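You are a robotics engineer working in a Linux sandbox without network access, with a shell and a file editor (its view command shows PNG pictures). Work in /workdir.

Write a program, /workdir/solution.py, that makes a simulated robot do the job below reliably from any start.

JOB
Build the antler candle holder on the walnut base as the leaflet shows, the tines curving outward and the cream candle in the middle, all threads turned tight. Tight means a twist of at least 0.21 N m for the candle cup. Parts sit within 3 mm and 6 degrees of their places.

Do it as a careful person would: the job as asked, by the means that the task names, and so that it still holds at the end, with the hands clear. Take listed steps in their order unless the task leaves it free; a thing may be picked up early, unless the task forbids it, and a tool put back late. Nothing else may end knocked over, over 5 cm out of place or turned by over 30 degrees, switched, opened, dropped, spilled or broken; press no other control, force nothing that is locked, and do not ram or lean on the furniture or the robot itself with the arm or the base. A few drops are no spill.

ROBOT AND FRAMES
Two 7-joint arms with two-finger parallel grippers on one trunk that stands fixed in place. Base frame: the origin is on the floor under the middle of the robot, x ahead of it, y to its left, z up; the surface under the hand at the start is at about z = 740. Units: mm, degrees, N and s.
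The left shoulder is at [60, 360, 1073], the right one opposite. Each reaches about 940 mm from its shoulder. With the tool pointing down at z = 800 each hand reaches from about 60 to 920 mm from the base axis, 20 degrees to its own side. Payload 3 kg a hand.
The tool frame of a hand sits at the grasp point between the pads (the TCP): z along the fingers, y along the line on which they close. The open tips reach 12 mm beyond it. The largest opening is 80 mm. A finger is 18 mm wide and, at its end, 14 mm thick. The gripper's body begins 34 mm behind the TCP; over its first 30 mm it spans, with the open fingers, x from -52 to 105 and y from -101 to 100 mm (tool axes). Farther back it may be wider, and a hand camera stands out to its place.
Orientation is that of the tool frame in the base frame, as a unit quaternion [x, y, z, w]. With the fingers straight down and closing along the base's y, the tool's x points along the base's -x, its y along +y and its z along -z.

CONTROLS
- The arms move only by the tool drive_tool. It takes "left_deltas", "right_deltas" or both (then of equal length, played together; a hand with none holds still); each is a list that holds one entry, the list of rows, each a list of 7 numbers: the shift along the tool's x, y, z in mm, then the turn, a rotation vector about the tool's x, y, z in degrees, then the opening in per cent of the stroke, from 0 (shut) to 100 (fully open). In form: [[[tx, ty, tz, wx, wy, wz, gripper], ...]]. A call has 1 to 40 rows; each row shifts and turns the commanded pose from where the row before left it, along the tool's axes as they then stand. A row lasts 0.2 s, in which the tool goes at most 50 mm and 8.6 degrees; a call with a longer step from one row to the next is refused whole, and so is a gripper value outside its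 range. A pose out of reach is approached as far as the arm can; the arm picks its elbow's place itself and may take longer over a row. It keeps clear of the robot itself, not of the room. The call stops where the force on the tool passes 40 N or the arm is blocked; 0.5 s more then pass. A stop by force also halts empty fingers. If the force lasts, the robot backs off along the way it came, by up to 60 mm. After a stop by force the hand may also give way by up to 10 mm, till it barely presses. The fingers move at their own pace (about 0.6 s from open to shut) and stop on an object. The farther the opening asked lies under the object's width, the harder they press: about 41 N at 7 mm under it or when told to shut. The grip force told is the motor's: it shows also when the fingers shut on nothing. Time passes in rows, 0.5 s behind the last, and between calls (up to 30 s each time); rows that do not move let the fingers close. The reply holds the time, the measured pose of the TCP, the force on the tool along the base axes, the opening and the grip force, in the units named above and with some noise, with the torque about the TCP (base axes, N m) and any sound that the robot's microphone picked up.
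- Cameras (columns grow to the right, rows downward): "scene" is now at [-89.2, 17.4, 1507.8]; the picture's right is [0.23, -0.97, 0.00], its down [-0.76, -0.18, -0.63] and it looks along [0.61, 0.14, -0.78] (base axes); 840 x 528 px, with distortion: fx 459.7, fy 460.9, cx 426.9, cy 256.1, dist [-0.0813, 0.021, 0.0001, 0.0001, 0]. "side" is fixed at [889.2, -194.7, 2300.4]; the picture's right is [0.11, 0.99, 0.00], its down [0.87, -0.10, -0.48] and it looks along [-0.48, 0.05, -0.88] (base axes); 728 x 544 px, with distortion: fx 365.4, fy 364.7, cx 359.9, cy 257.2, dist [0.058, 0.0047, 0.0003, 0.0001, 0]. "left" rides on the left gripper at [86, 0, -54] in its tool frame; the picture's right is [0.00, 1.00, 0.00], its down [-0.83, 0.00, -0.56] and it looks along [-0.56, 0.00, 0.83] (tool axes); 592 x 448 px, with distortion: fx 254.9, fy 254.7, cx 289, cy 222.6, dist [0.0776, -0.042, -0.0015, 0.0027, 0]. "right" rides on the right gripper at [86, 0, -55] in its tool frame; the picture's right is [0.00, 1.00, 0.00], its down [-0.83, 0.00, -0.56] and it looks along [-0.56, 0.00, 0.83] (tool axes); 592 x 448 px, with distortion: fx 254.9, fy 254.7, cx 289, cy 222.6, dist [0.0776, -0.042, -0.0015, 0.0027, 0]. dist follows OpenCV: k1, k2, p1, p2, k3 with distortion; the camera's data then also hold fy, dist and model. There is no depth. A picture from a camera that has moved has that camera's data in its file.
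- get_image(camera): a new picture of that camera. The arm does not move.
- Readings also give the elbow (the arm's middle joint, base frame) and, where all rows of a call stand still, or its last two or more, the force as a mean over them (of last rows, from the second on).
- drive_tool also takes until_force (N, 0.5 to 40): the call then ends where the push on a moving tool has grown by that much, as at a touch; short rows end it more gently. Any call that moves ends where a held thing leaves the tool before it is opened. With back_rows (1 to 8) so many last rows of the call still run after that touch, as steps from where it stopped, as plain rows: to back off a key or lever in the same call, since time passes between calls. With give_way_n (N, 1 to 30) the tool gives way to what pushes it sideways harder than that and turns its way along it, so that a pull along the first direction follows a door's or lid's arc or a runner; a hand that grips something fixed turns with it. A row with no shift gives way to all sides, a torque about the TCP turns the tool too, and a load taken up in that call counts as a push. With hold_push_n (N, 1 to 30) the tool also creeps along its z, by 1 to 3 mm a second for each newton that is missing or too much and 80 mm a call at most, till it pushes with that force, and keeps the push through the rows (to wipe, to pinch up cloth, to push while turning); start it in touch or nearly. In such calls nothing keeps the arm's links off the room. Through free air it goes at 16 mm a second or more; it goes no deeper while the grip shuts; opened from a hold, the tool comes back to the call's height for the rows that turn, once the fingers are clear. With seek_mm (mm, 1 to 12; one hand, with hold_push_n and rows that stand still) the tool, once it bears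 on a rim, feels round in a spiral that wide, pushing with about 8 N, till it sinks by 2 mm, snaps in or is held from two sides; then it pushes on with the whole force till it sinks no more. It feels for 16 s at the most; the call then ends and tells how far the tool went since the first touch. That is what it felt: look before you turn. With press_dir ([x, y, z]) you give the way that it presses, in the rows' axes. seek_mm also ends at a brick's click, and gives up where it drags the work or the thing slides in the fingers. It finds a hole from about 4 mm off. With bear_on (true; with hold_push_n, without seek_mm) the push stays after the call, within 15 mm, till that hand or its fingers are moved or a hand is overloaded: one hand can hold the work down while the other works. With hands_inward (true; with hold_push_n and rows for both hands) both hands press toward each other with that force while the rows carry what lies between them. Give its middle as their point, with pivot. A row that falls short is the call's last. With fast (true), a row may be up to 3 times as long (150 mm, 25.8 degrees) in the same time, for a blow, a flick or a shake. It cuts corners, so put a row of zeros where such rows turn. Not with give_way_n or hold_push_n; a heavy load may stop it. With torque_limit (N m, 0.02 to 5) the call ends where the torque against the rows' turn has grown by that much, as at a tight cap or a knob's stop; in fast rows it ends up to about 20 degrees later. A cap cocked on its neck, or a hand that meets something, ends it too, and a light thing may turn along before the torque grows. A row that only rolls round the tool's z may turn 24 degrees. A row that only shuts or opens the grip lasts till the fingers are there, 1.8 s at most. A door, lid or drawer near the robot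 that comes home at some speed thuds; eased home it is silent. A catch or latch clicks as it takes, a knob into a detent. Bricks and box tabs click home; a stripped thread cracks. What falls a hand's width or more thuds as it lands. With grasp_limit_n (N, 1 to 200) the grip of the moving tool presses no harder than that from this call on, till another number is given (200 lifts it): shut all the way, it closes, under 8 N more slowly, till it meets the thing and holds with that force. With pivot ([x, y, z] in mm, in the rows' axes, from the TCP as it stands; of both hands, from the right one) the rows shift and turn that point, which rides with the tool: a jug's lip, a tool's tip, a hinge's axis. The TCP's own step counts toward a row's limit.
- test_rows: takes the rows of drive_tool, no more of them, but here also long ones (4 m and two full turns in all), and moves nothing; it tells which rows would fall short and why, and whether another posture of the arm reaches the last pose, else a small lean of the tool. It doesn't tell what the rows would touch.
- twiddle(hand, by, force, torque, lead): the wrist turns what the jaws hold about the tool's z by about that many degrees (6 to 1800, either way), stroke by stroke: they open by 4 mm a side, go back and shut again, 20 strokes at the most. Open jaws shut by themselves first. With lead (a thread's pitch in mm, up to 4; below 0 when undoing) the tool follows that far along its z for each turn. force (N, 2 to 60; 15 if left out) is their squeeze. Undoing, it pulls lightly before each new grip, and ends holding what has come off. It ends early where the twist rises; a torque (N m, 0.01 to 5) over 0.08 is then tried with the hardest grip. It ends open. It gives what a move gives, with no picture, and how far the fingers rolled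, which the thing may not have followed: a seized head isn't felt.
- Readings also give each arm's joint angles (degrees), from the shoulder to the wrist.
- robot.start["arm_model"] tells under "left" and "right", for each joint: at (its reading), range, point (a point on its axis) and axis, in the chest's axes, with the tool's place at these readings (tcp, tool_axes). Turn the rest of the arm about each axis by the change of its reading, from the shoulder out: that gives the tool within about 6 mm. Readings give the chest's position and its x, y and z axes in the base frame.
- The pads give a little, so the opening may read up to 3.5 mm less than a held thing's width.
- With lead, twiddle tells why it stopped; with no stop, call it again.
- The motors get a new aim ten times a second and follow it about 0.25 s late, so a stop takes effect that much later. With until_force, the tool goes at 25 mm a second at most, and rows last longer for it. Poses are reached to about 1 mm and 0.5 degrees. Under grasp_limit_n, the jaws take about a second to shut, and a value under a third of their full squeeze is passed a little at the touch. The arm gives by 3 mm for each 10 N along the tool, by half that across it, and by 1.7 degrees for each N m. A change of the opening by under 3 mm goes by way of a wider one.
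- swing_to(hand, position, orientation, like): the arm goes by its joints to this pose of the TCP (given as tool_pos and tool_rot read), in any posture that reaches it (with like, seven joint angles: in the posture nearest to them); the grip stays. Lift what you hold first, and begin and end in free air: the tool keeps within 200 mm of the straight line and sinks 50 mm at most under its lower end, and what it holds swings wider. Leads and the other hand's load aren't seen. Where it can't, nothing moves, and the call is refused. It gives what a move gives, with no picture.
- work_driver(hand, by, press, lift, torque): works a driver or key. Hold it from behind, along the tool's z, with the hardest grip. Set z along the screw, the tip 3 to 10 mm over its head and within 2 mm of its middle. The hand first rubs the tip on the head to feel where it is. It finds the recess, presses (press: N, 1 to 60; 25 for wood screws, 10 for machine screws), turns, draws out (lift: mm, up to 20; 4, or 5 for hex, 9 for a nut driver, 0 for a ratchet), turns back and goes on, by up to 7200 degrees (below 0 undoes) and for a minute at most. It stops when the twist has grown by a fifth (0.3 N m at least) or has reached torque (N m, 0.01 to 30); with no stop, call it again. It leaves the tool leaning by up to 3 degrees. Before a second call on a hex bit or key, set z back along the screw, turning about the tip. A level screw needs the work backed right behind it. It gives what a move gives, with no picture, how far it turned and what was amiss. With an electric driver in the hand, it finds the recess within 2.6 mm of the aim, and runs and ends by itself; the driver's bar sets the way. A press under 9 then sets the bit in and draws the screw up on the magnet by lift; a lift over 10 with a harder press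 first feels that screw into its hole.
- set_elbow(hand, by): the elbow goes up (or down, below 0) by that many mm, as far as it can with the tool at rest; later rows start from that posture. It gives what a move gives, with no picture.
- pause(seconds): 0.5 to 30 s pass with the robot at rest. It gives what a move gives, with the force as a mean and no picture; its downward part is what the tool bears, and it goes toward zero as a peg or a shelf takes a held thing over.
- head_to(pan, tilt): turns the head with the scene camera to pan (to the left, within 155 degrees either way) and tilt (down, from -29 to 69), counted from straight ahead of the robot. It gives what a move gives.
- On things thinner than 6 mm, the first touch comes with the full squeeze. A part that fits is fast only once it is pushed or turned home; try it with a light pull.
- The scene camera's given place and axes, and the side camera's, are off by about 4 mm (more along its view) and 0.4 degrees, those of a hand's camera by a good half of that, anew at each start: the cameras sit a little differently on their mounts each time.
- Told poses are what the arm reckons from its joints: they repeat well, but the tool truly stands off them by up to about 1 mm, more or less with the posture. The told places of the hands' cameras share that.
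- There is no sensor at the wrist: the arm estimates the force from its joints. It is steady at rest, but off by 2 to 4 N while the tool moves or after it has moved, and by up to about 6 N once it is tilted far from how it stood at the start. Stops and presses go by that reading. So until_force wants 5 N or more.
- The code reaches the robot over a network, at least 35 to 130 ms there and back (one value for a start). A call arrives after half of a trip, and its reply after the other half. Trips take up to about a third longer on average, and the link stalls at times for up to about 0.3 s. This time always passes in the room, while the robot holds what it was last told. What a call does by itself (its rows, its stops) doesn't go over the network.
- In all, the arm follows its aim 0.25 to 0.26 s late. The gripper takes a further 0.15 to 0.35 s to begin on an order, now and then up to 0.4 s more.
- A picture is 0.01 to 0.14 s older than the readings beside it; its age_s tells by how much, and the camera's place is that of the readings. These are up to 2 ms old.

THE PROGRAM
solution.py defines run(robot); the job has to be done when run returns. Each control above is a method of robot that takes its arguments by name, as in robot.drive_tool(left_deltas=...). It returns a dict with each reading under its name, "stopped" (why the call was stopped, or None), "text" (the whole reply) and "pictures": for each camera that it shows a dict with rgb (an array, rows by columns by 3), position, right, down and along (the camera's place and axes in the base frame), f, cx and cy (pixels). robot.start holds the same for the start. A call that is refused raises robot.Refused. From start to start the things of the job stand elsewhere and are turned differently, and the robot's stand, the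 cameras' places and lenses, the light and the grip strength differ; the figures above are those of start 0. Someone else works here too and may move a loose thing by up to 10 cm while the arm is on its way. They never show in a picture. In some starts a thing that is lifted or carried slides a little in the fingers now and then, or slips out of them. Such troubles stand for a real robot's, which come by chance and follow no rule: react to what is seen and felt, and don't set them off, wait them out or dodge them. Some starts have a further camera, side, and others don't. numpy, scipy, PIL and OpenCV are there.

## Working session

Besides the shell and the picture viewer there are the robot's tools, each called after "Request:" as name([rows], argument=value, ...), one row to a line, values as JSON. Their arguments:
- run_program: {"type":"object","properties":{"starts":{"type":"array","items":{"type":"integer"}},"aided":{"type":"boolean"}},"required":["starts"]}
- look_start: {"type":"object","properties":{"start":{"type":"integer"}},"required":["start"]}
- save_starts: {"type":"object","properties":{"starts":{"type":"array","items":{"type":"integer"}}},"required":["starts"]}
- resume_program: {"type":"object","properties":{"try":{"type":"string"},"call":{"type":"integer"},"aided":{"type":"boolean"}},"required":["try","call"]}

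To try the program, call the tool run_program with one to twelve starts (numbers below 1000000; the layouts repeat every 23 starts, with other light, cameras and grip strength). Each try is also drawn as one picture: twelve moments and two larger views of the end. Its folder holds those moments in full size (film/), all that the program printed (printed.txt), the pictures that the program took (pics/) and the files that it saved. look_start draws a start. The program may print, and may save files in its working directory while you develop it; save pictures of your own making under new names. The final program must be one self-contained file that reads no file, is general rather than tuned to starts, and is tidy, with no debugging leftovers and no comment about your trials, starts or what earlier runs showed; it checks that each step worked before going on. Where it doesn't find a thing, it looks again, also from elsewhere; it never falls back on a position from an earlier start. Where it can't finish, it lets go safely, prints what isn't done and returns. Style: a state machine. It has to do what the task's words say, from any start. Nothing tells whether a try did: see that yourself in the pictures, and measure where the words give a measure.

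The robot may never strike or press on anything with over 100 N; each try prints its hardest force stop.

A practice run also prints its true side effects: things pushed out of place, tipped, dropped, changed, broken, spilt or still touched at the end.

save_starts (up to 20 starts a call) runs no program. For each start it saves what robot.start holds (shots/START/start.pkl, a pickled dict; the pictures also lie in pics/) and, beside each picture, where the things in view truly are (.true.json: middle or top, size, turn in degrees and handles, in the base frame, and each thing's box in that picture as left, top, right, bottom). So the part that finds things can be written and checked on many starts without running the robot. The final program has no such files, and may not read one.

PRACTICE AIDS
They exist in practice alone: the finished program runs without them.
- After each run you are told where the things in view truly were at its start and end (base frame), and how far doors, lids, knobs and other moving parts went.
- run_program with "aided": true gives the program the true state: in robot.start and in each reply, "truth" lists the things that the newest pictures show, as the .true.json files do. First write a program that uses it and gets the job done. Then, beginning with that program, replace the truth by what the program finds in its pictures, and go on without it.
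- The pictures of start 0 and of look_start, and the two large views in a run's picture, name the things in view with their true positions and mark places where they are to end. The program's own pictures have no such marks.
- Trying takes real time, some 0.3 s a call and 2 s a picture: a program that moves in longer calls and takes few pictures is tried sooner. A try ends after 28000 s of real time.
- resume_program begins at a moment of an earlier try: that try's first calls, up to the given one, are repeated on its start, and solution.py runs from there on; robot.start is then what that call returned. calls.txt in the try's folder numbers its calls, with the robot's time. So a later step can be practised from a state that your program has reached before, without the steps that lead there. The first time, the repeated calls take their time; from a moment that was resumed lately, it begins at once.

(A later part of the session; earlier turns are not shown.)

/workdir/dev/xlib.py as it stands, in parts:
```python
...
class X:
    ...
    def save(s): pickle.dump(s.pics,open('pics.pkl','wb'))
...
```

Request:
run_program(starts=[188,189,190,191,192,193,194,195,196,197])

```text
start 188: the program ran to its end; ended at 1231 s after 666 calls; force stops 0; side effects: none; picture: runs/033_start188/film.png
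truly, at the start (base frame, mm): walnut base middle [678.0, 142.0, 797.0], turned -90.0 degrees; knobbly antler crown middle [802.0, -1.0, 753.0], turned -63.0 degrees; antler sleeve middle [509.0, -89.0, 757.0], turned -175.0 degrees; drip pan middle [520.0, 81.0, 745.0], turned 141.0 degrees; candle middle [704.0, 343.0, 783.0], turned 93.0 degrees; antler sleeve middle [853.0, -231.0, 757.0], turned -75.0 degrees; drip pan middle [452.0, -241.0, 745.0], turned -113.0 degrees; candle middle [635.0, 339.0, 783.0], turned 93.0 degrees; antler sleeve middle [716.0, -57.0, 757.0], turned -137.0 degrees; drip pan middle [621.0, -170.0, 745.0], turned -20.0 degrees; candle middle [746.0, 487.0, 778.0], turned 45.0 degrees; antler tine middle [498.0, 197.0, 746.0], turned -73.0 degrees; antler tine middle [531.0, 167.0, 746.0], turned 90.0 degrees; antler tine middle [830.0, 326.0, 755.0], turned 133.0 degrees; antler tine middle [902.0, 417.0, 746.0], turned -7.0 degrees; candle cup middle [529.0, 275.0, 756.0], turned 80.0 degrees
truly, at the end (base frame, mm): walnut base middle [680.0, 145.0, 797.0], turned -91.0 degrees; knobbly antler crown middle [680.0, 144.0, 793.0], turned 41.0 degrees; antler sleeve middle [678.0, 46.0, 797.0], turned 154.0 degrees; drip pan middle [681.0, 244.0, 819.0], turned 159.0 degrees; candle middle [678.0, 45.0, 870.0], turned 72.0 degrees; antler sleeve middle [680.0, 144.0, 823.0], turned -33.0 degrees; drip pan middle [679.0, 44.0, 819.0], turned 62.0 degrees; candle middle [679.0, 145.0, 896.0], turned 30.0 degrees; antler sleeve middle [681.0, 244.0, 797.0], turned -169.0 degrees; drip pan middle [680.0, 144.0, 845.0], turned -167.0 degrees; candle middle [680.0, 245.0, 870.0], turned -34.0 degrees; antler tine middle [640.0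, 96.0, 809.0], turned 91.0 degrees; antler tine middle [717.0, 95.0, 809.0], turned -90.0 degrees; antler tine middle [641.0, 195.0, 809.0], turned 90.0 degrees; antler tine middle [719.0, 195.0, 809.0], turned -89.0 degrees; candle cup middle [681.0, 245.0, 833.0], turned 29.0 degrees
All done.

start 189: the program ran to its end; ended at 1487 s after 748 calls; force stops 0; side effects: none; picture: runs/033_start189/film.png
truly, at the start (base frame, mm): walnut base middle [649.0, 142.0, 797.0], turned -91.0 degrees; knobbly antler crown middle [568.0, -83.0, 753.0], turned -104.0 degrees; antler sleeve middle [518.0, -9.0, 757.0], turned 40.0 degrees; drip pan middle [440.0, 157.0, 745.0], turned -153.0 degrees; candle middle [603.0, 346.0, 783.0], turned 90.0 degrees; antler sleeve middle [789.0, 126.0, 757.0], turned 71.0 degrees; drip pan middle [452.0, -222.0, 745.0], turned 57.0 degrees; candle middle [533.0, 346.0, 783.0], turned 90.0 degrees; antler sleeve middle [754.0, -177.0, 757.0], turned -169.0 degrees; drip pan middle [656.0, -127.0, 745.0], turned 57.0 degrees; candle middle [791.0, 416.0, 778.0], turned -160.0 degrees; antler tine middle [547.0, 125.0, 746.0], turned -36.0 degrees; antler tine middle [470.0, 351.0, 746.0], turned -17.0 degrees; antler tine middle [877.0, 408.0, 746.0], turned 156.0 degrees; antler tine middle [796.0, 525.0, 746.0], turned 36.0 degrees; candle cup middle [748.0, 206.0, 756.0], turned 122.0 degrees
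truly, at the end (base frame, mm): walnut base middle [650.0, 142.0, 797.0], turned -91.0 degrees; knobbly antler crown middle [650.0, 142.0, 793.0], turned 77.0 degrees; antler sleeve middle [648.0, 42.0, 797.0], turned -126.0 degrees; drip pan middle [650.0, 142.0, 845.0], turned 117.0 degrees; candle middle [648.0, 42.0, 870.0], turned -96.0 degrees; antler sleeve middle [652.0, 242.0, 797.0], turned -87.0 degrees; drip pan middle [648.0, 42.0, 819.0], turned 41.0 degrees; candle middle [650.0, 142.0, 896.0], turned -103.0 degrees; antler sleeve middle [650.0, 142.0, 823.0], turned -144.0 degrees; drip pan middle [652.0, 242.0, 819.0], turned 59.0 degrees; candle middle [652.0, 242.0, 870.0], turned 21.0 degrees; antler tine middle [688.0, 90.0, 809.0], turned -95.0 degrees; antler tine middle [612.0, 192.0, 809.0], turned 90.0 degrees; antler tine middle [610.0, 92.0, 809.0], turned 89.0 degrees; antler tine middle [690.0, 191.0, 809.0], turned -92.0 degrees; candle cup middle [648.0, 42.0, 833.0], turned -76.0 degrees
NUDGE: the tine is not where it was pushed
All done.

start 190: the program ran to its end; ended at 1382 s after 719 calls; force stops 0; side effects: none; picture: runs/033_start190/film.png
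truly, at the start (base frame, mm): walnut base middle [646.0, 130.0, 797.0], turned -97.0 degrees; knobbly antler crown middle [726.0, -145.0, 753.0], turned 122.0 degrees; antler sleeve middle [750.0, 102.0, 757.0], turned -8.0 degrees; drip pan middle [486.0, 65.0, 745.0], turned 85.0 degrees; candle middle [565.0, 445.0, 783.0], turned 77.0 degrees; antler sleeve middle [745.0, -75.0, 757.0], turned -178.0 degrees; drip pan middle [374.0, -115.0, 745.0], turned -38.0 degrees; candle middle [497.0, 460.0, 783.0], turned 77.0 degrees; antler sleeve middle [493.0, -104.0, 757.0], turned 5.0 degrees; drip pan middle [826.0, -161.0, 745.0], turned 134.0 degrees; candle middle [634.0, 430.0, 783.0], turned 77.0 degrees; antler tine middle [477.0, 269.0, 746.0], turned -108.0 degrees; antler tine middle [564.0, 133.0, 746.0], turned -171.0 degrees; antler tine middle [865.0, 390.0, 746.0], turned -42.0 degrees; antler tine middle [788.0, 482.0, 746.0], turned 21.0 degrees; candle cup middle [743.0, 323.0, 756.0], turned -132.0 degrees
truly, at the end (base frame, mm): walnut base middle [645.0, 130.0, 797.0], turned -98.0 degrees; knobbly antler crown middle [645.0, 130.0, 793.0], turned 143.0 degrees; antler sleeve middle [659.0, 229.0, 797.0], turned -62.0 degrees; drip pan middle [631.0, 32.0, 819.0], turned 58.0 degrees; candle middle [659.0, 230.0, 870.0], turned 43.0 degrees; antler sleeve middle [645.0, 130.0, 823.0], turned 173.0 degrees; drip pan middle [659.0, 229.0, 819.0], turned 131.0 degrees; candle middle [645.0, 130.0, 896.0], turned -11.0 degrees; antler sleeve middle [631.0, 32.0, 797.0], turned -151.0 degrees; drip pan middle [645.0, 130.0, 845.0], turned -52.0 degrees; candle middle [631.0, 31.0, 870.0], turned 75.0 degrees; antler tine middle [677.0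, 76.0, 809.0], turned -97.0 degrees; antler tine middle [613.0, 185.0, 809.0], turned 84.0 degrees; antler tine middle [691.0, 175.0, 809.0], turned -97.0 degrees; antler tine middle [599.0, 86.0, 809.0], turned 83.0 degrees; candle cup middle [631.0, 31.0, 833.0], turned 22.0 degrees
SET_DOWN: the tine slipped out of the fingers
All done.

start 191: the program ran to its end; ended at 1471 s after 817 calls; force stops 0; side effects: none; picture: runs/033_start191/film.png
truly, at the start (base frame, mm): walnut base middle [624.0, 167.0, 797.0], turned -90.0 degrees; knobbly antler crown middle [647.0, -24.0, 753.0], turned 164.0 degrees; antler sleeve middle [745.0, -35.0, 757.0], turned 32.0 degrees; drip pan middle [412.0, 38.0, 745.0], turned -19.0 degrees; candle middle [669.0, 420.0, 783.0], turned 90.0 degrees; antler sleeve middle [609.0, -109.0, 757.0], turned 13.0 degrees; drip pan middle [508.0, 100.0, 745.0], turned 81.0 degrees; candle middle [599.0, 420.0, 783.0], turned 90.0 degrees; antler sleeve middle [377.0, -103.0, 757.0], turned -60.0 degrees; drip pan middle [457.0, -73.0, 745.0], turned 155.0 degrees; candle middle [739.0, 420.0, 783.0], turned 90.0 degrees; antler tine middle [501.0, 248.0, 746.0], turned 167.0 degrees; antler tine middle [560.0, 503.0, 747.0], turned 47.0 degrees; antler tine middle [759.0, 298.0, 746.0], turned 154.0 degrees; antler tine middle [877.0, 463.0, 746.0], turned 166.0 degrees; candle cup middle [558.0, 349.0, 756.0], turned -132.0 degrees
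truly, at the end (base frame, mm): walnut base middle [625.0, 167.0, 797.0], turned -90.0 degrees; knobbly antler crown middle [625.0, 167.0, 793.0], turned 166.0 degrees; antler sleeve middle [624.0, 267.0, 797.0], turned 77.0 degrees; drip pan middle [624.0, 267.0, 819.0], turned 160.0 degrees; candle middle [624.0, 267.0, 870.0], turned -94.0 degrees; antler sleeve middle [626.0, 67.0, 797.0], turned -48.0 degrees; drip pan middle [626.0, 67.0, 819.0], turned 66.0 degrees; candle middle [625.0, 167.0, 896.0], turned -84.0 degrees; antler sleeve middle [625.0, 167.0, 823.0], turned 23.0 degrees; drip pan middle [625.0, 166.0, 845.0], turned 138.0 degrees; candle middle [625.0, 67.0, 870.0], turned -86.0 degrees; antler tine middle [664.0, 116.0, 809.0], turned -94.0 degrees; antler tine middle [586.0, 217.0, 809.0], turned 90.0 degrees; antler tine middle [586.0, 117.0, 809.0], turned 89.0 degrees; antler tine middle [663.0, 218.0, 809.0], turned -89.0 degrees; candle cup middle [625.0, 167.0, 859.0], turned -64.0 degrees
PICK: the crown is not where it was
INSERT: the tine does not find its seat
All done.

start 192: the program ran to its end; ended at 1320 s after 700 calls; force stops 1, the hardest at 40 N; side effects: none; picture: runs/033_start192/film.png
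truly, at the start (base frame, mm): walnut base middle [581.0, 246.0, 797.0], turned 174.0 degrees; knobbly antler crown middle [684.0, -25.0, 753.0], turned -58.0 degrees; antler sleeve middle [557.0, -170.0, 757.0], turned -69.0 degrees; drip pan middle [651.0, -164.0, 745.0], turned 44.0 degrees; candle middle [700.0, 365.0, 783.0], turned 87.0 degrees; antler sleeve middle [853.0, -180.0, 757.0], turned -107.0 degrees; drip pan middle [578.0, -259.0, 745.0], turned -109.0 degrees; candle middle [630.0, 368.0, 783.0], turned 87.0 degrees; antler sleeve middle [814.0, 144.0, 757.0], turned -68.0 degrees; drip pan middle [821.0, -18.0, 745.0], turned 128.0 degrees; candle middle [770.0, 362.0, 783.0], turned 87.0 degrees; antler tine middle [610.0, 526.0, 746.0], turned -113.0 degrees; antler tine middle [631.0, 104.0, 746.0], turned 70.0 degrees; antler tine middle [876.0, 451.0, 746.0], turned 12.0 degrees; antler tine middle [798.0, 271.0, 746.0], turned 86.0 degrees; candle cup middle [596.0, 16.0, 756.0], turned -81.0 degrees
truly, at the end (base frame, mm): walnut base middle [578.0, 246.0, 797.0], turned 173.0 degrees; knobbly antler crown middle [578.0, 246.0, 793.0], turned -160.0 degrees; antler sleeve middle [678.0, 233.0, 797.0], turned -140.0 degrees; drip pan middle [677.0, 233.0, 819.0], turned 158.0 degrees; candle middle [677.0, 233.0, 870.0], turned -2.0 degrees; antler sleeve middle [578.0, 246.0, 823.0], turned -46.0 degrees; drip pan middle [479.0, 258.0, 819.0], turned 154.0 degrees; candle middle [579.0, 246.0, 896.0], turned -49.0 degrees; antler sleeve middle [479.0, 258.0, 797.0], turned -138.0 degrees; drip pan middle [578.0, 246.0, 845.0], turned 157.0 degrees; candle middle [479.0, 259.0, 870.0], turned -13.0 degrees; antler tine middle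 [524.0, 214.0, 809.0], turned 173.0 degrees; antler tine middle [633.0, 279.0, 809.0], turned -7.0 degrees; antler tine middle [533.0, 291.0, 809.0], turned -6.0 degrees; antler tine middle [623.0, 202.0, 809.0], turned 173.0 degrees; candle cup middle [678.0, 234.0, 833.0], turned 161.0 degrees
SET_DOWN: stopped (left hand): the force on the tool passed its limit at 40 N (the readings are from after the stop); the commanded pose is now the measured one
All done.

start 193: the program ran to its end; ended at 1132 s after 637 calls; force stops 0; side effects: none; picture: runs/033_start193/film.png
truly, at the start (base frame, mm): walnut base middle [646.0, 104.0, 797.0], turned -89.0 degrees; knobbly antler crown middle [688.0, -108.0, 753.0], turned -13.0 degrees; antler sleeve middle [514.0, -206.0, 757.0], turned -115.0 degrees; drip pan middle [434.0, 107.0, 745.0], turned 145.0 degrees; candle middle [669.0, 370.0, 783.0], turned 90.0 degrees; antler sleeve middle [378.0, 28.0, 757.0], turned -110.0 degrees; drip pan middle [613.0, -89.0, 745.0], turned 84.0 degrees; candle middle [599.0, 370.0, 783.0], turned 90.0 degrees; antler sleeve middle [769.0, 142.0, 757.0], turned 121.0 degrees; drip pan middle [464.0, 0.0, 745.0], turned -131.0 degrees; candle middle [840.0, 495.0, 778.0], turned 30.0 degrees; antler tine middle [513.0, 411.0, 746.0], turned -155.0 degrees; antler tine middle [761.0, 225.0, 746.0], turned -61.0 degrees; antler tine middle [698.0, 439.0, 793.0], turned 0.0 degrees; antler tine middle [723.0, 499.0, 746.0], turned 17.0 degrees; candle cup middle [479.0, 288.0, 756.0], turned 29.0 degrees
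truly, at the end (base frame, mm): walnut base middle [646.0, 105.0, 797.0], turned -89.0 degrees; knobbly antler crown middle [646.0, 105.0, 793.0], turned 38.0 degrees; antler sleeve middle [644.0, 205.0, 797.0], turned 98.0 degrees; drip pan middle [646.0, 105.0, 845.0], turned -48.0 degrees; candle middle [647.0, 6.0, 870.0], turned 97.0 degrees; antler sleeve middle [646.0, 106.0, 823.0], turned -130.0 degrees; drip pan middle [648.0, 5.0, 819.0], turned 54.0 degrees; candle middle [646.0, 105.0, 896.0], turned 97.0 degrees; antler sleeve middle [647.0, 4.0, 797.0], turned -23.0 degrees; drip pan middle [645.0, 205.0, 819.0], turned 37.0 degrees; candle middle [644.0, 205.0, 870.0], turned 122.0 degrees; antler tine middle [684.0, 156.0, 809.0], turned -87.0 degrees; antler tine middle [607.0, 54.0, 809.0], turned 91.0 degrees; antler tine middle [685.0, 56.0, 809.0], turned -88.0 degrees; antler tine middle [606.0, 154.0, 809.0], turned 92.0 degrees; candle cup middle [646.0, 105.0, 859.0], turned -89.0 degrees
All done.

start 194: the program ran to its end; ended at 1208 s after 640 calls; force stops 0; side effects: none; picture: runs/033_start194/film.png
truly, at the start (base frame, mm): walnut base middle [618.0, 165.0, 797.0], turned -91.0 degrees; knobbly antler crown middle [699.0, -100.0, 753.0], turned -26.0 degrees; antler sleeve middle [567.0, -48.0, 757.0], turned -110.0 degrees; drip pan middle [614.0, -160.0, 745.0], turned -18.0 degrees; candle middle [669.0, 420.0, 783.0], turned 90.0 degrees; antler sleeve middle [715.0, -22.0, 757.0], turned 32.0 degrees; drip pan middle [475.0, -47.0, 745.0], turned 30.0 degrees; candle middle [599.0, 420.0, 783.0], turned 90.0 degrees; antler sleeve middle [718.0, 49.0, 757.0], turned 4.0 degrees; drip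 pan middle [499.0, 168.0, 745.0], turned 161.0 degrees; candle middle [739.0, 420.0, 783.0], turned 90.0 degrees; antler tine middle [494.0, 338.0, 746.0], turned 91.0 degrees; antler tine middle [696.0, 546.0, 746.0], turned 88.0 degrees; antler tine middle [733.0, 318.0, 746.0], turned 13.0 degrees; antler tine middle [797.0, 351.0, 746.0], turned -47.0 degrees; candle cup middle [729.0, 185.0, 756.0], turned -169.0 degrees
truly, at the end (base frame, mm): walnut base middle [617.0, 164.0, 797.0], turned -91.0 degrees; knobbly antler crown middle [618.0, 164.0, 793.0], turned -70.0 degrees; antler sleeve middle [616.0, 64.0, 797.0], turned 101.0 degrees; drip pan middle [619.0, 264.0, 819.0], turned 40.0 degrees; candle middle [619.0, 264.0, 870.0], turned -95.0 degrees; antler sleeve middle [618.0, 164.0, 823.0], turned 33.0 degrees; drip pan middle [616.0, 65.0, 819.0], turned 62.0 degrees; candle middle [617.0, 164.0, 896.0], turned -99.0 degrees; antler sleeve middle [619.0, 264.0, 797.0], turned 12.0 degrees; drip pan middle [617.0, 164.0, 845.0], turned 162.0 degrees; candle middle [616.0, 64.0, 870.0], turned 93.0 degrees; antler tine middle [655.0, 114.0, 809.0], turned -90.0 degrees; antler tine middle [656.0, 214.0, 809.0], turned -90.0 degrees; antler tine middle [578.0, 115.0, 809.0], turned 90.0 degrees; antler tine middle [579.0, 215.0, 809.0], turned 89.0 degrees; candle cup middle [616.0, 64.0, 833.0], turned -6.0 degrees
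All done.

start 195: the program ran to its end; ended at 1338 s after 688 calls; force stops 0; side effects: none; picture: runs/033_start195/film.png
truly, at the start (base frame, mm): walnut base middle [624.0, 217.0, 797.0], turned -90.0 degrees; knobbly antler crown middle [382.0, 50.0, 753.0], turned -160.0 degrees; antler sleeve middle [547.0, -106.0, 757.0], turned 18.0 degrees; drip pan middle [472.0, -15.0, 745.0], turned -15.0 degrees; candle middle [775.0, 376.0, 778.0], turned 19.0 degrees; antler sleeve middle [757.0, 63.0, 757.0], turned 73.0 degrees; drip pan middle [497.0, 223.0, 745.0], turned 141.0 degrees; candle middle [421.0, 431.0, 778.0], turned 9.0 degrees; antler sleeve middle [735.0, 9.0, 757.0], turned -80.0 degrees; drip pan middle [669.0, -40.0, 745.0], turned -8.0 degrees; candle middle [904.0, 528.0, 778.0], turned -152.0 degrees; antler tine middle [458.0, 544.0, 746.0], turned 86.0 degrees; antler tine middle [427.0, 337.0, 746.0], turned -9.0 degrees; antler tine middle [677.0, 619.0, 746.0], turned 73.0 degrees; antler tine middle [814.0, 602.0, 746.0], turned 32.0 degrees; candle cup middle [788.0, 320.0, 756.0], turned -32.0 degrees
truly, at the end (base frame, mm): walnut base middle [622.0, 217.0, 797.0], turned -91.0 degrees; knobbly antler crown middle [622.0, 216.0, 793.0], turned 34.0 degrees; antler sleeve middle [621.0, 117.0, 797.0], turned -130.0 degrees; drip pan middle [624.0, 316.0, 819.0], turned 149.0 degrees; candle middle [621.0, 117.0, 870.0], turned -159.0 degrees; antler sleeve middle [624.0, 316.0, 797.0], turned 30.0 degrees; drip pan middle [622.0, 216.0, 845.0], turned -40.0 degrees; candle middle [622.0, 217.0, 896.0], turned 56.0 degrees; antler sleeve middle [623.0, 216.0, 823.0], turned 68.0 degrees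; drip pan middle [621.0, 117.0, 819.0], turned 163.0 degrees; candle middle [624.0, 316.0, 870.0], turned -87.0 degrees; antler tine middle [583.0, 167.0, 809.0], turned 91.0 degrees; antler tine middle [661.0, 167.0, 809.0], turned -90.0 degrees; antler tine middle [584.0, 267.0, 809.0], turned 89.0 degrees; antler tine middle [662.0, 267.0, 809.0], turned -90.0 degrees; candle cup middle [622.0, 217.0, 859.0], turned 155.0 degrees
All done.

start 196: the program ran to its end; ended at 1345 s after 719 calls; force stops 0; side effects: none; picture: runs/033_start196/film.png
truly, at the start (base frame, mm): walnut base middle [596.0, 84.0, 797.0], turned -85.0 degrees; knobbly antler crown middle [748.0, -157.0, 753.0], turned -143.0 degrees; antler sleeve middle [401.0, 28.0, 757.0], turned 37.0 degrees; drip pan middle [456.0, 132.0, 745.0], turned 179.0 degrees; candle middle [669.0, 370.0, 783.0], turned 90.0 degrees; antler sleeve middle [692.0, 78.0, 757.0], turned 94.0 degrees; drip pan middle [752.0, -44.0, 745.0], turned -85.0 degrees; candle middle [599.0, 370.0, 783.0], turned 90.0 degrees; antler sleeve middle [494.0, 17.0, 757.0], turned 64.0 degrees; drip pan middle [615.0, -183.0, 745.0], turned -111.0 degrees; candle middle [739.0, 370.0, 783.0], turned 90.0 degrees; antler tine middle [616.0, 282.0, 746.0], turned -85.0 degrees; antler tine middle [520.0, 406.0, 746.0], turned -74.0 degrees; antler tine middle [727.0, 525.0, 746.0], turned 59.0 degrees; antler tine middle [755.0, 319.0, 746.0], turned -107.0 degrees; candle cup middle [913.0, 364.0, 756.0], turned -95.0 degrees
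truly, at the end (base frame, mm): walnut base middle [596.0, 84.0, 797.0], turned -87.0 degrees; knobbly antler crown middle [596.0, 84.0, 793.0], turned 47.0 degrees; antler sleeve middle [595.0, 84.0, 823.0], turned 40.0 degrees; drip pan middle [590.0, 185.0, 819.0], turned 168.0 degrees; candle middle [591.0, 184.0, 870.0], turned 98.0 degrees; antler sleeve middle [602.0, -16.0, 797.0], turned 96.0 degrees; drip pan middle [595.0, 85.0, 845.0], turned 6.0 degrees; candle middle [596.0, 85.0, 896.0], turned 100.0 degrees; antler sleeve middle [591.0, 184.0, 797.0], turned 81.0 degrees; drip pan middle [602.0, -16.0, 819.0], turned 25.0 degrees; candle middle [601.0, -16.0, 870.0], turned 97.0 degrees; antler tine middle [560.0, 32.0, 809.0], turned 92.0 degrees; antler tine middle [637.0, 37.0, 809.0], turned -85.0 degrees; antler tine middle [554.0, 132.0, 809.0], turned 94.0 degrees; antler tine middle [631.0, 137.0, 809.0], turned -86.0 degrees; candle cup middle [596.0, 84.0, 859.0], turned 38.0 degrees
All done.

start 197: the program ran to its end; ended at 1355 s after 751 calls; force stops 0; side effects: none; picture: runs/033_start197/film.png
truly, at the start (base frame, mm): walnut base middle [624.0, 117.0, 797.0], turned -90.0 degrees; knobbly antler crown middle [514.0, -295.0, 753.0], turned -176.0 degrees; antler sleeve middle [667.0, -193.0, 757.0], turned 51.0 degrees; drip pan middle [576.0, -96.0, 745.0], turned 114.0 degrees; candle middle [669.0, 370.0, 783.0], turned 90.0 degrees; antler sleeve middle [515.0, 61.0, 757.0], turned 179.0 degrees; drip pan middle [491.0, 133.0, 745.0], turned 44.0 degrees; candle middle [599.0, 370.0, 783.0], turned 90.0 degrees; antler sleeve middle [426.0, 22.0, 757.0], turned -73.0 degrees; drip pan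 middle [858.0, -169.0, 745.0], turned -131.0 degrees; candle middle [853.0, 370.0, 778.0], turned -42.0 degrees; antler tine middle [482.0, 253.0, 746.0], turned 72.0 degrees; antler tine middle [432.0, 402.0, 746.0], turned 159.0 degrees; antler tine middle [744.0, 310.0, 746.0], turned 49.0 degrees; antler tine middle [774.0, 494.0, 746.0], turned 42.0 degrees; candle cup middle [620.0, 502.0, 756.0], turned 46.0 degrees
truly, at the end (base frame, mm): walnut base middle [623.0, 116.0, 797.0], turned -91.0 degrees; knobbly antler crown middle [623.0, 116.0, 793.0], turned -76.0 degrees; antler sleeve middle [623.0, 116.0, 823.0], turned 91.0 degrees; drip pan middle [622.0, 16.0, 819.0], turned 96.0 degrees; candle middle [622.0, 16.0, 870.0], turned 95.0 degrees; antler sleeve middle [622.0, 16.0, 797.0], turned -47.0 degrees; drip pan middle [624.0, 215.0, 819.0], turned -150.0 degrees; candle middle [623.0, 116.0, 896.0], turned 55.0 degrees; antler sleeve middle [624.0, 215.0, 797.0], turned 62.0 degrees; drip pan middle [623.0, 116.0, 845.0], turned -107.0 degrees; candle middle [624.0, 215.0, 870.0], turned 153.0 degrees; antler tine middle [661.0, 66.0, 809.0], turned -90.0 degrees; antler tine middle [584.0, 66.0, 809.0], turned 90.0 degrees; antler tine middle [662.0, 166.0, 809.0], turned -90.0 degrees; antler tine middle [584.0, 166.0, 809.0], turned 91.0 degrees; candle cup middle [623.0, 116.0, 859.0], turned -58.0 degrees
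PICK: the red candle slipped out of the fingers
PICK: the cream candle slipped out of the fingers
All done.
```

```bash
cd /workdir; cmp solution.py runs/033_start188/solution.py && echo same; python - <<'E'
import glob
from PIL import Image, ImageDraw
runs=[f'033_start{s}' for s in range(188,198)]+[f'032_start{s}' for s in (177,178,179,180,181,184,185,186,187)]
sheet=Image.new('RGB',(5*340,4*258))
for i,r in enumerate(runs):
    fs=sorted(glob.glob(f'runs/{r}/pics/*left*.png'), key=lambda f:int(f.split('/')[-1].split('_')[0]))
    sheet.paste(Image.open(fs[-1]).convert('RGB').resize((340,257)),(i%5*340,i//5*258))
    ImageDraw.Draw(sheet).text((i%5*340+3,i//5*258+3),r[-3:],fill='yellow')
sheet.save('v/a.png')
E
```

```text
same
```

View /workdir/v/a.png

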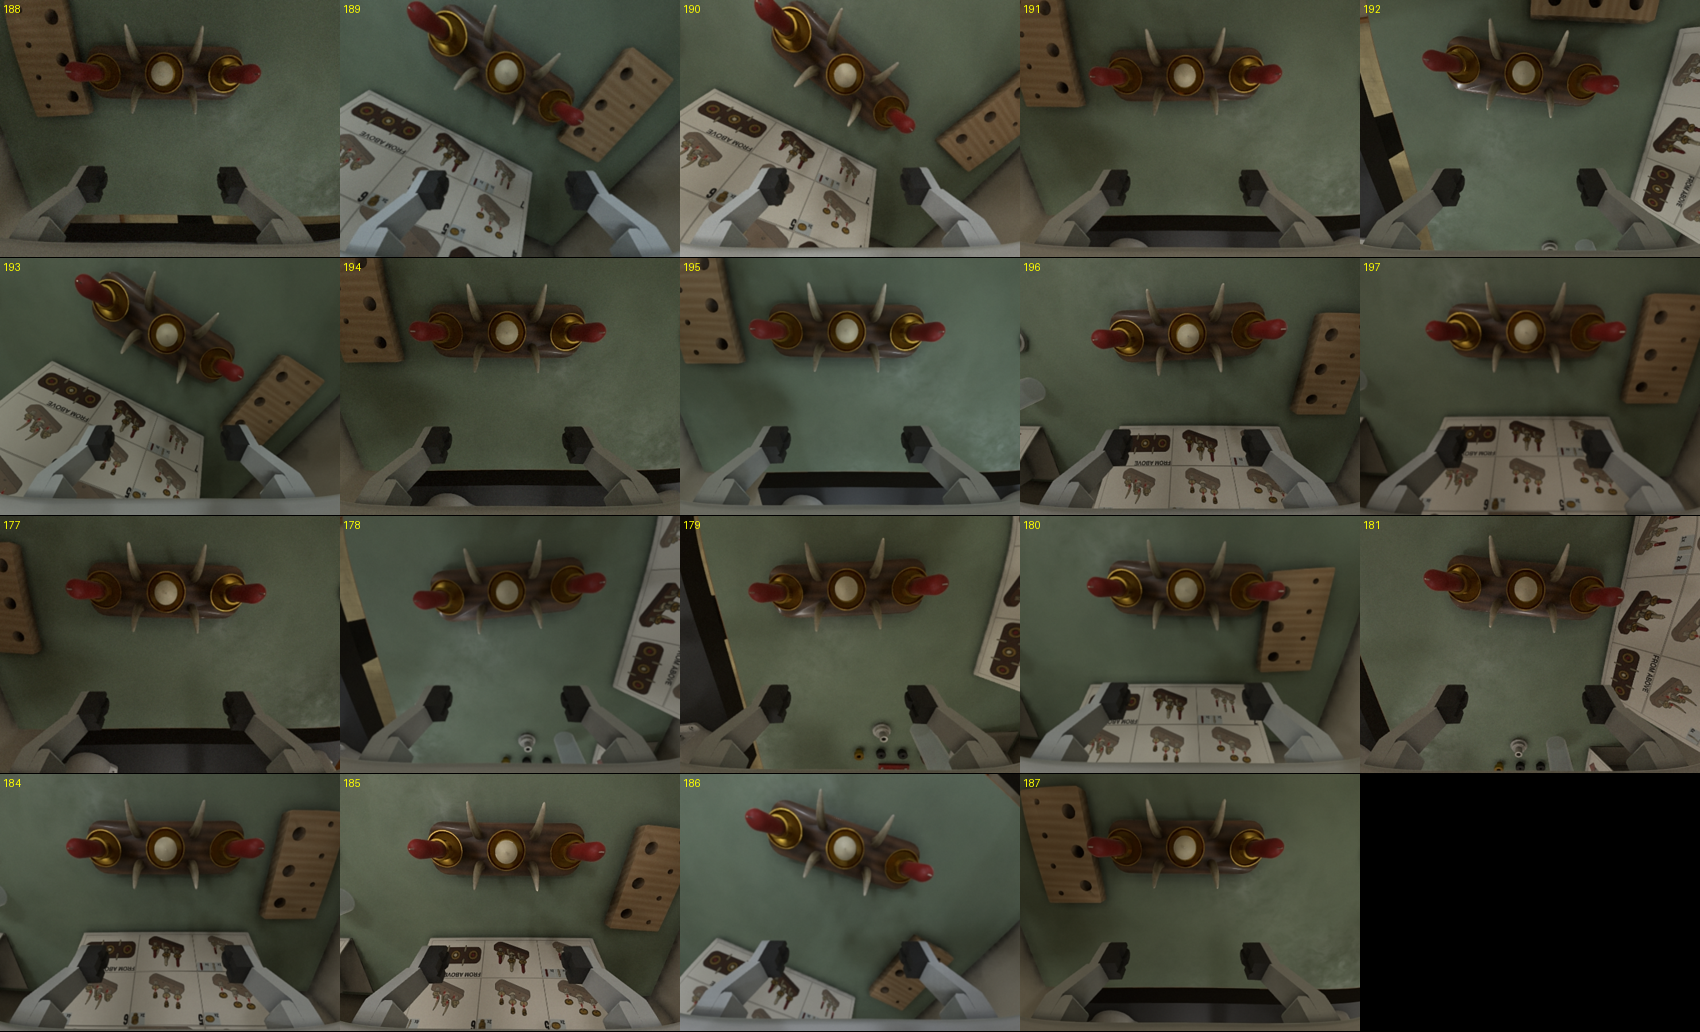

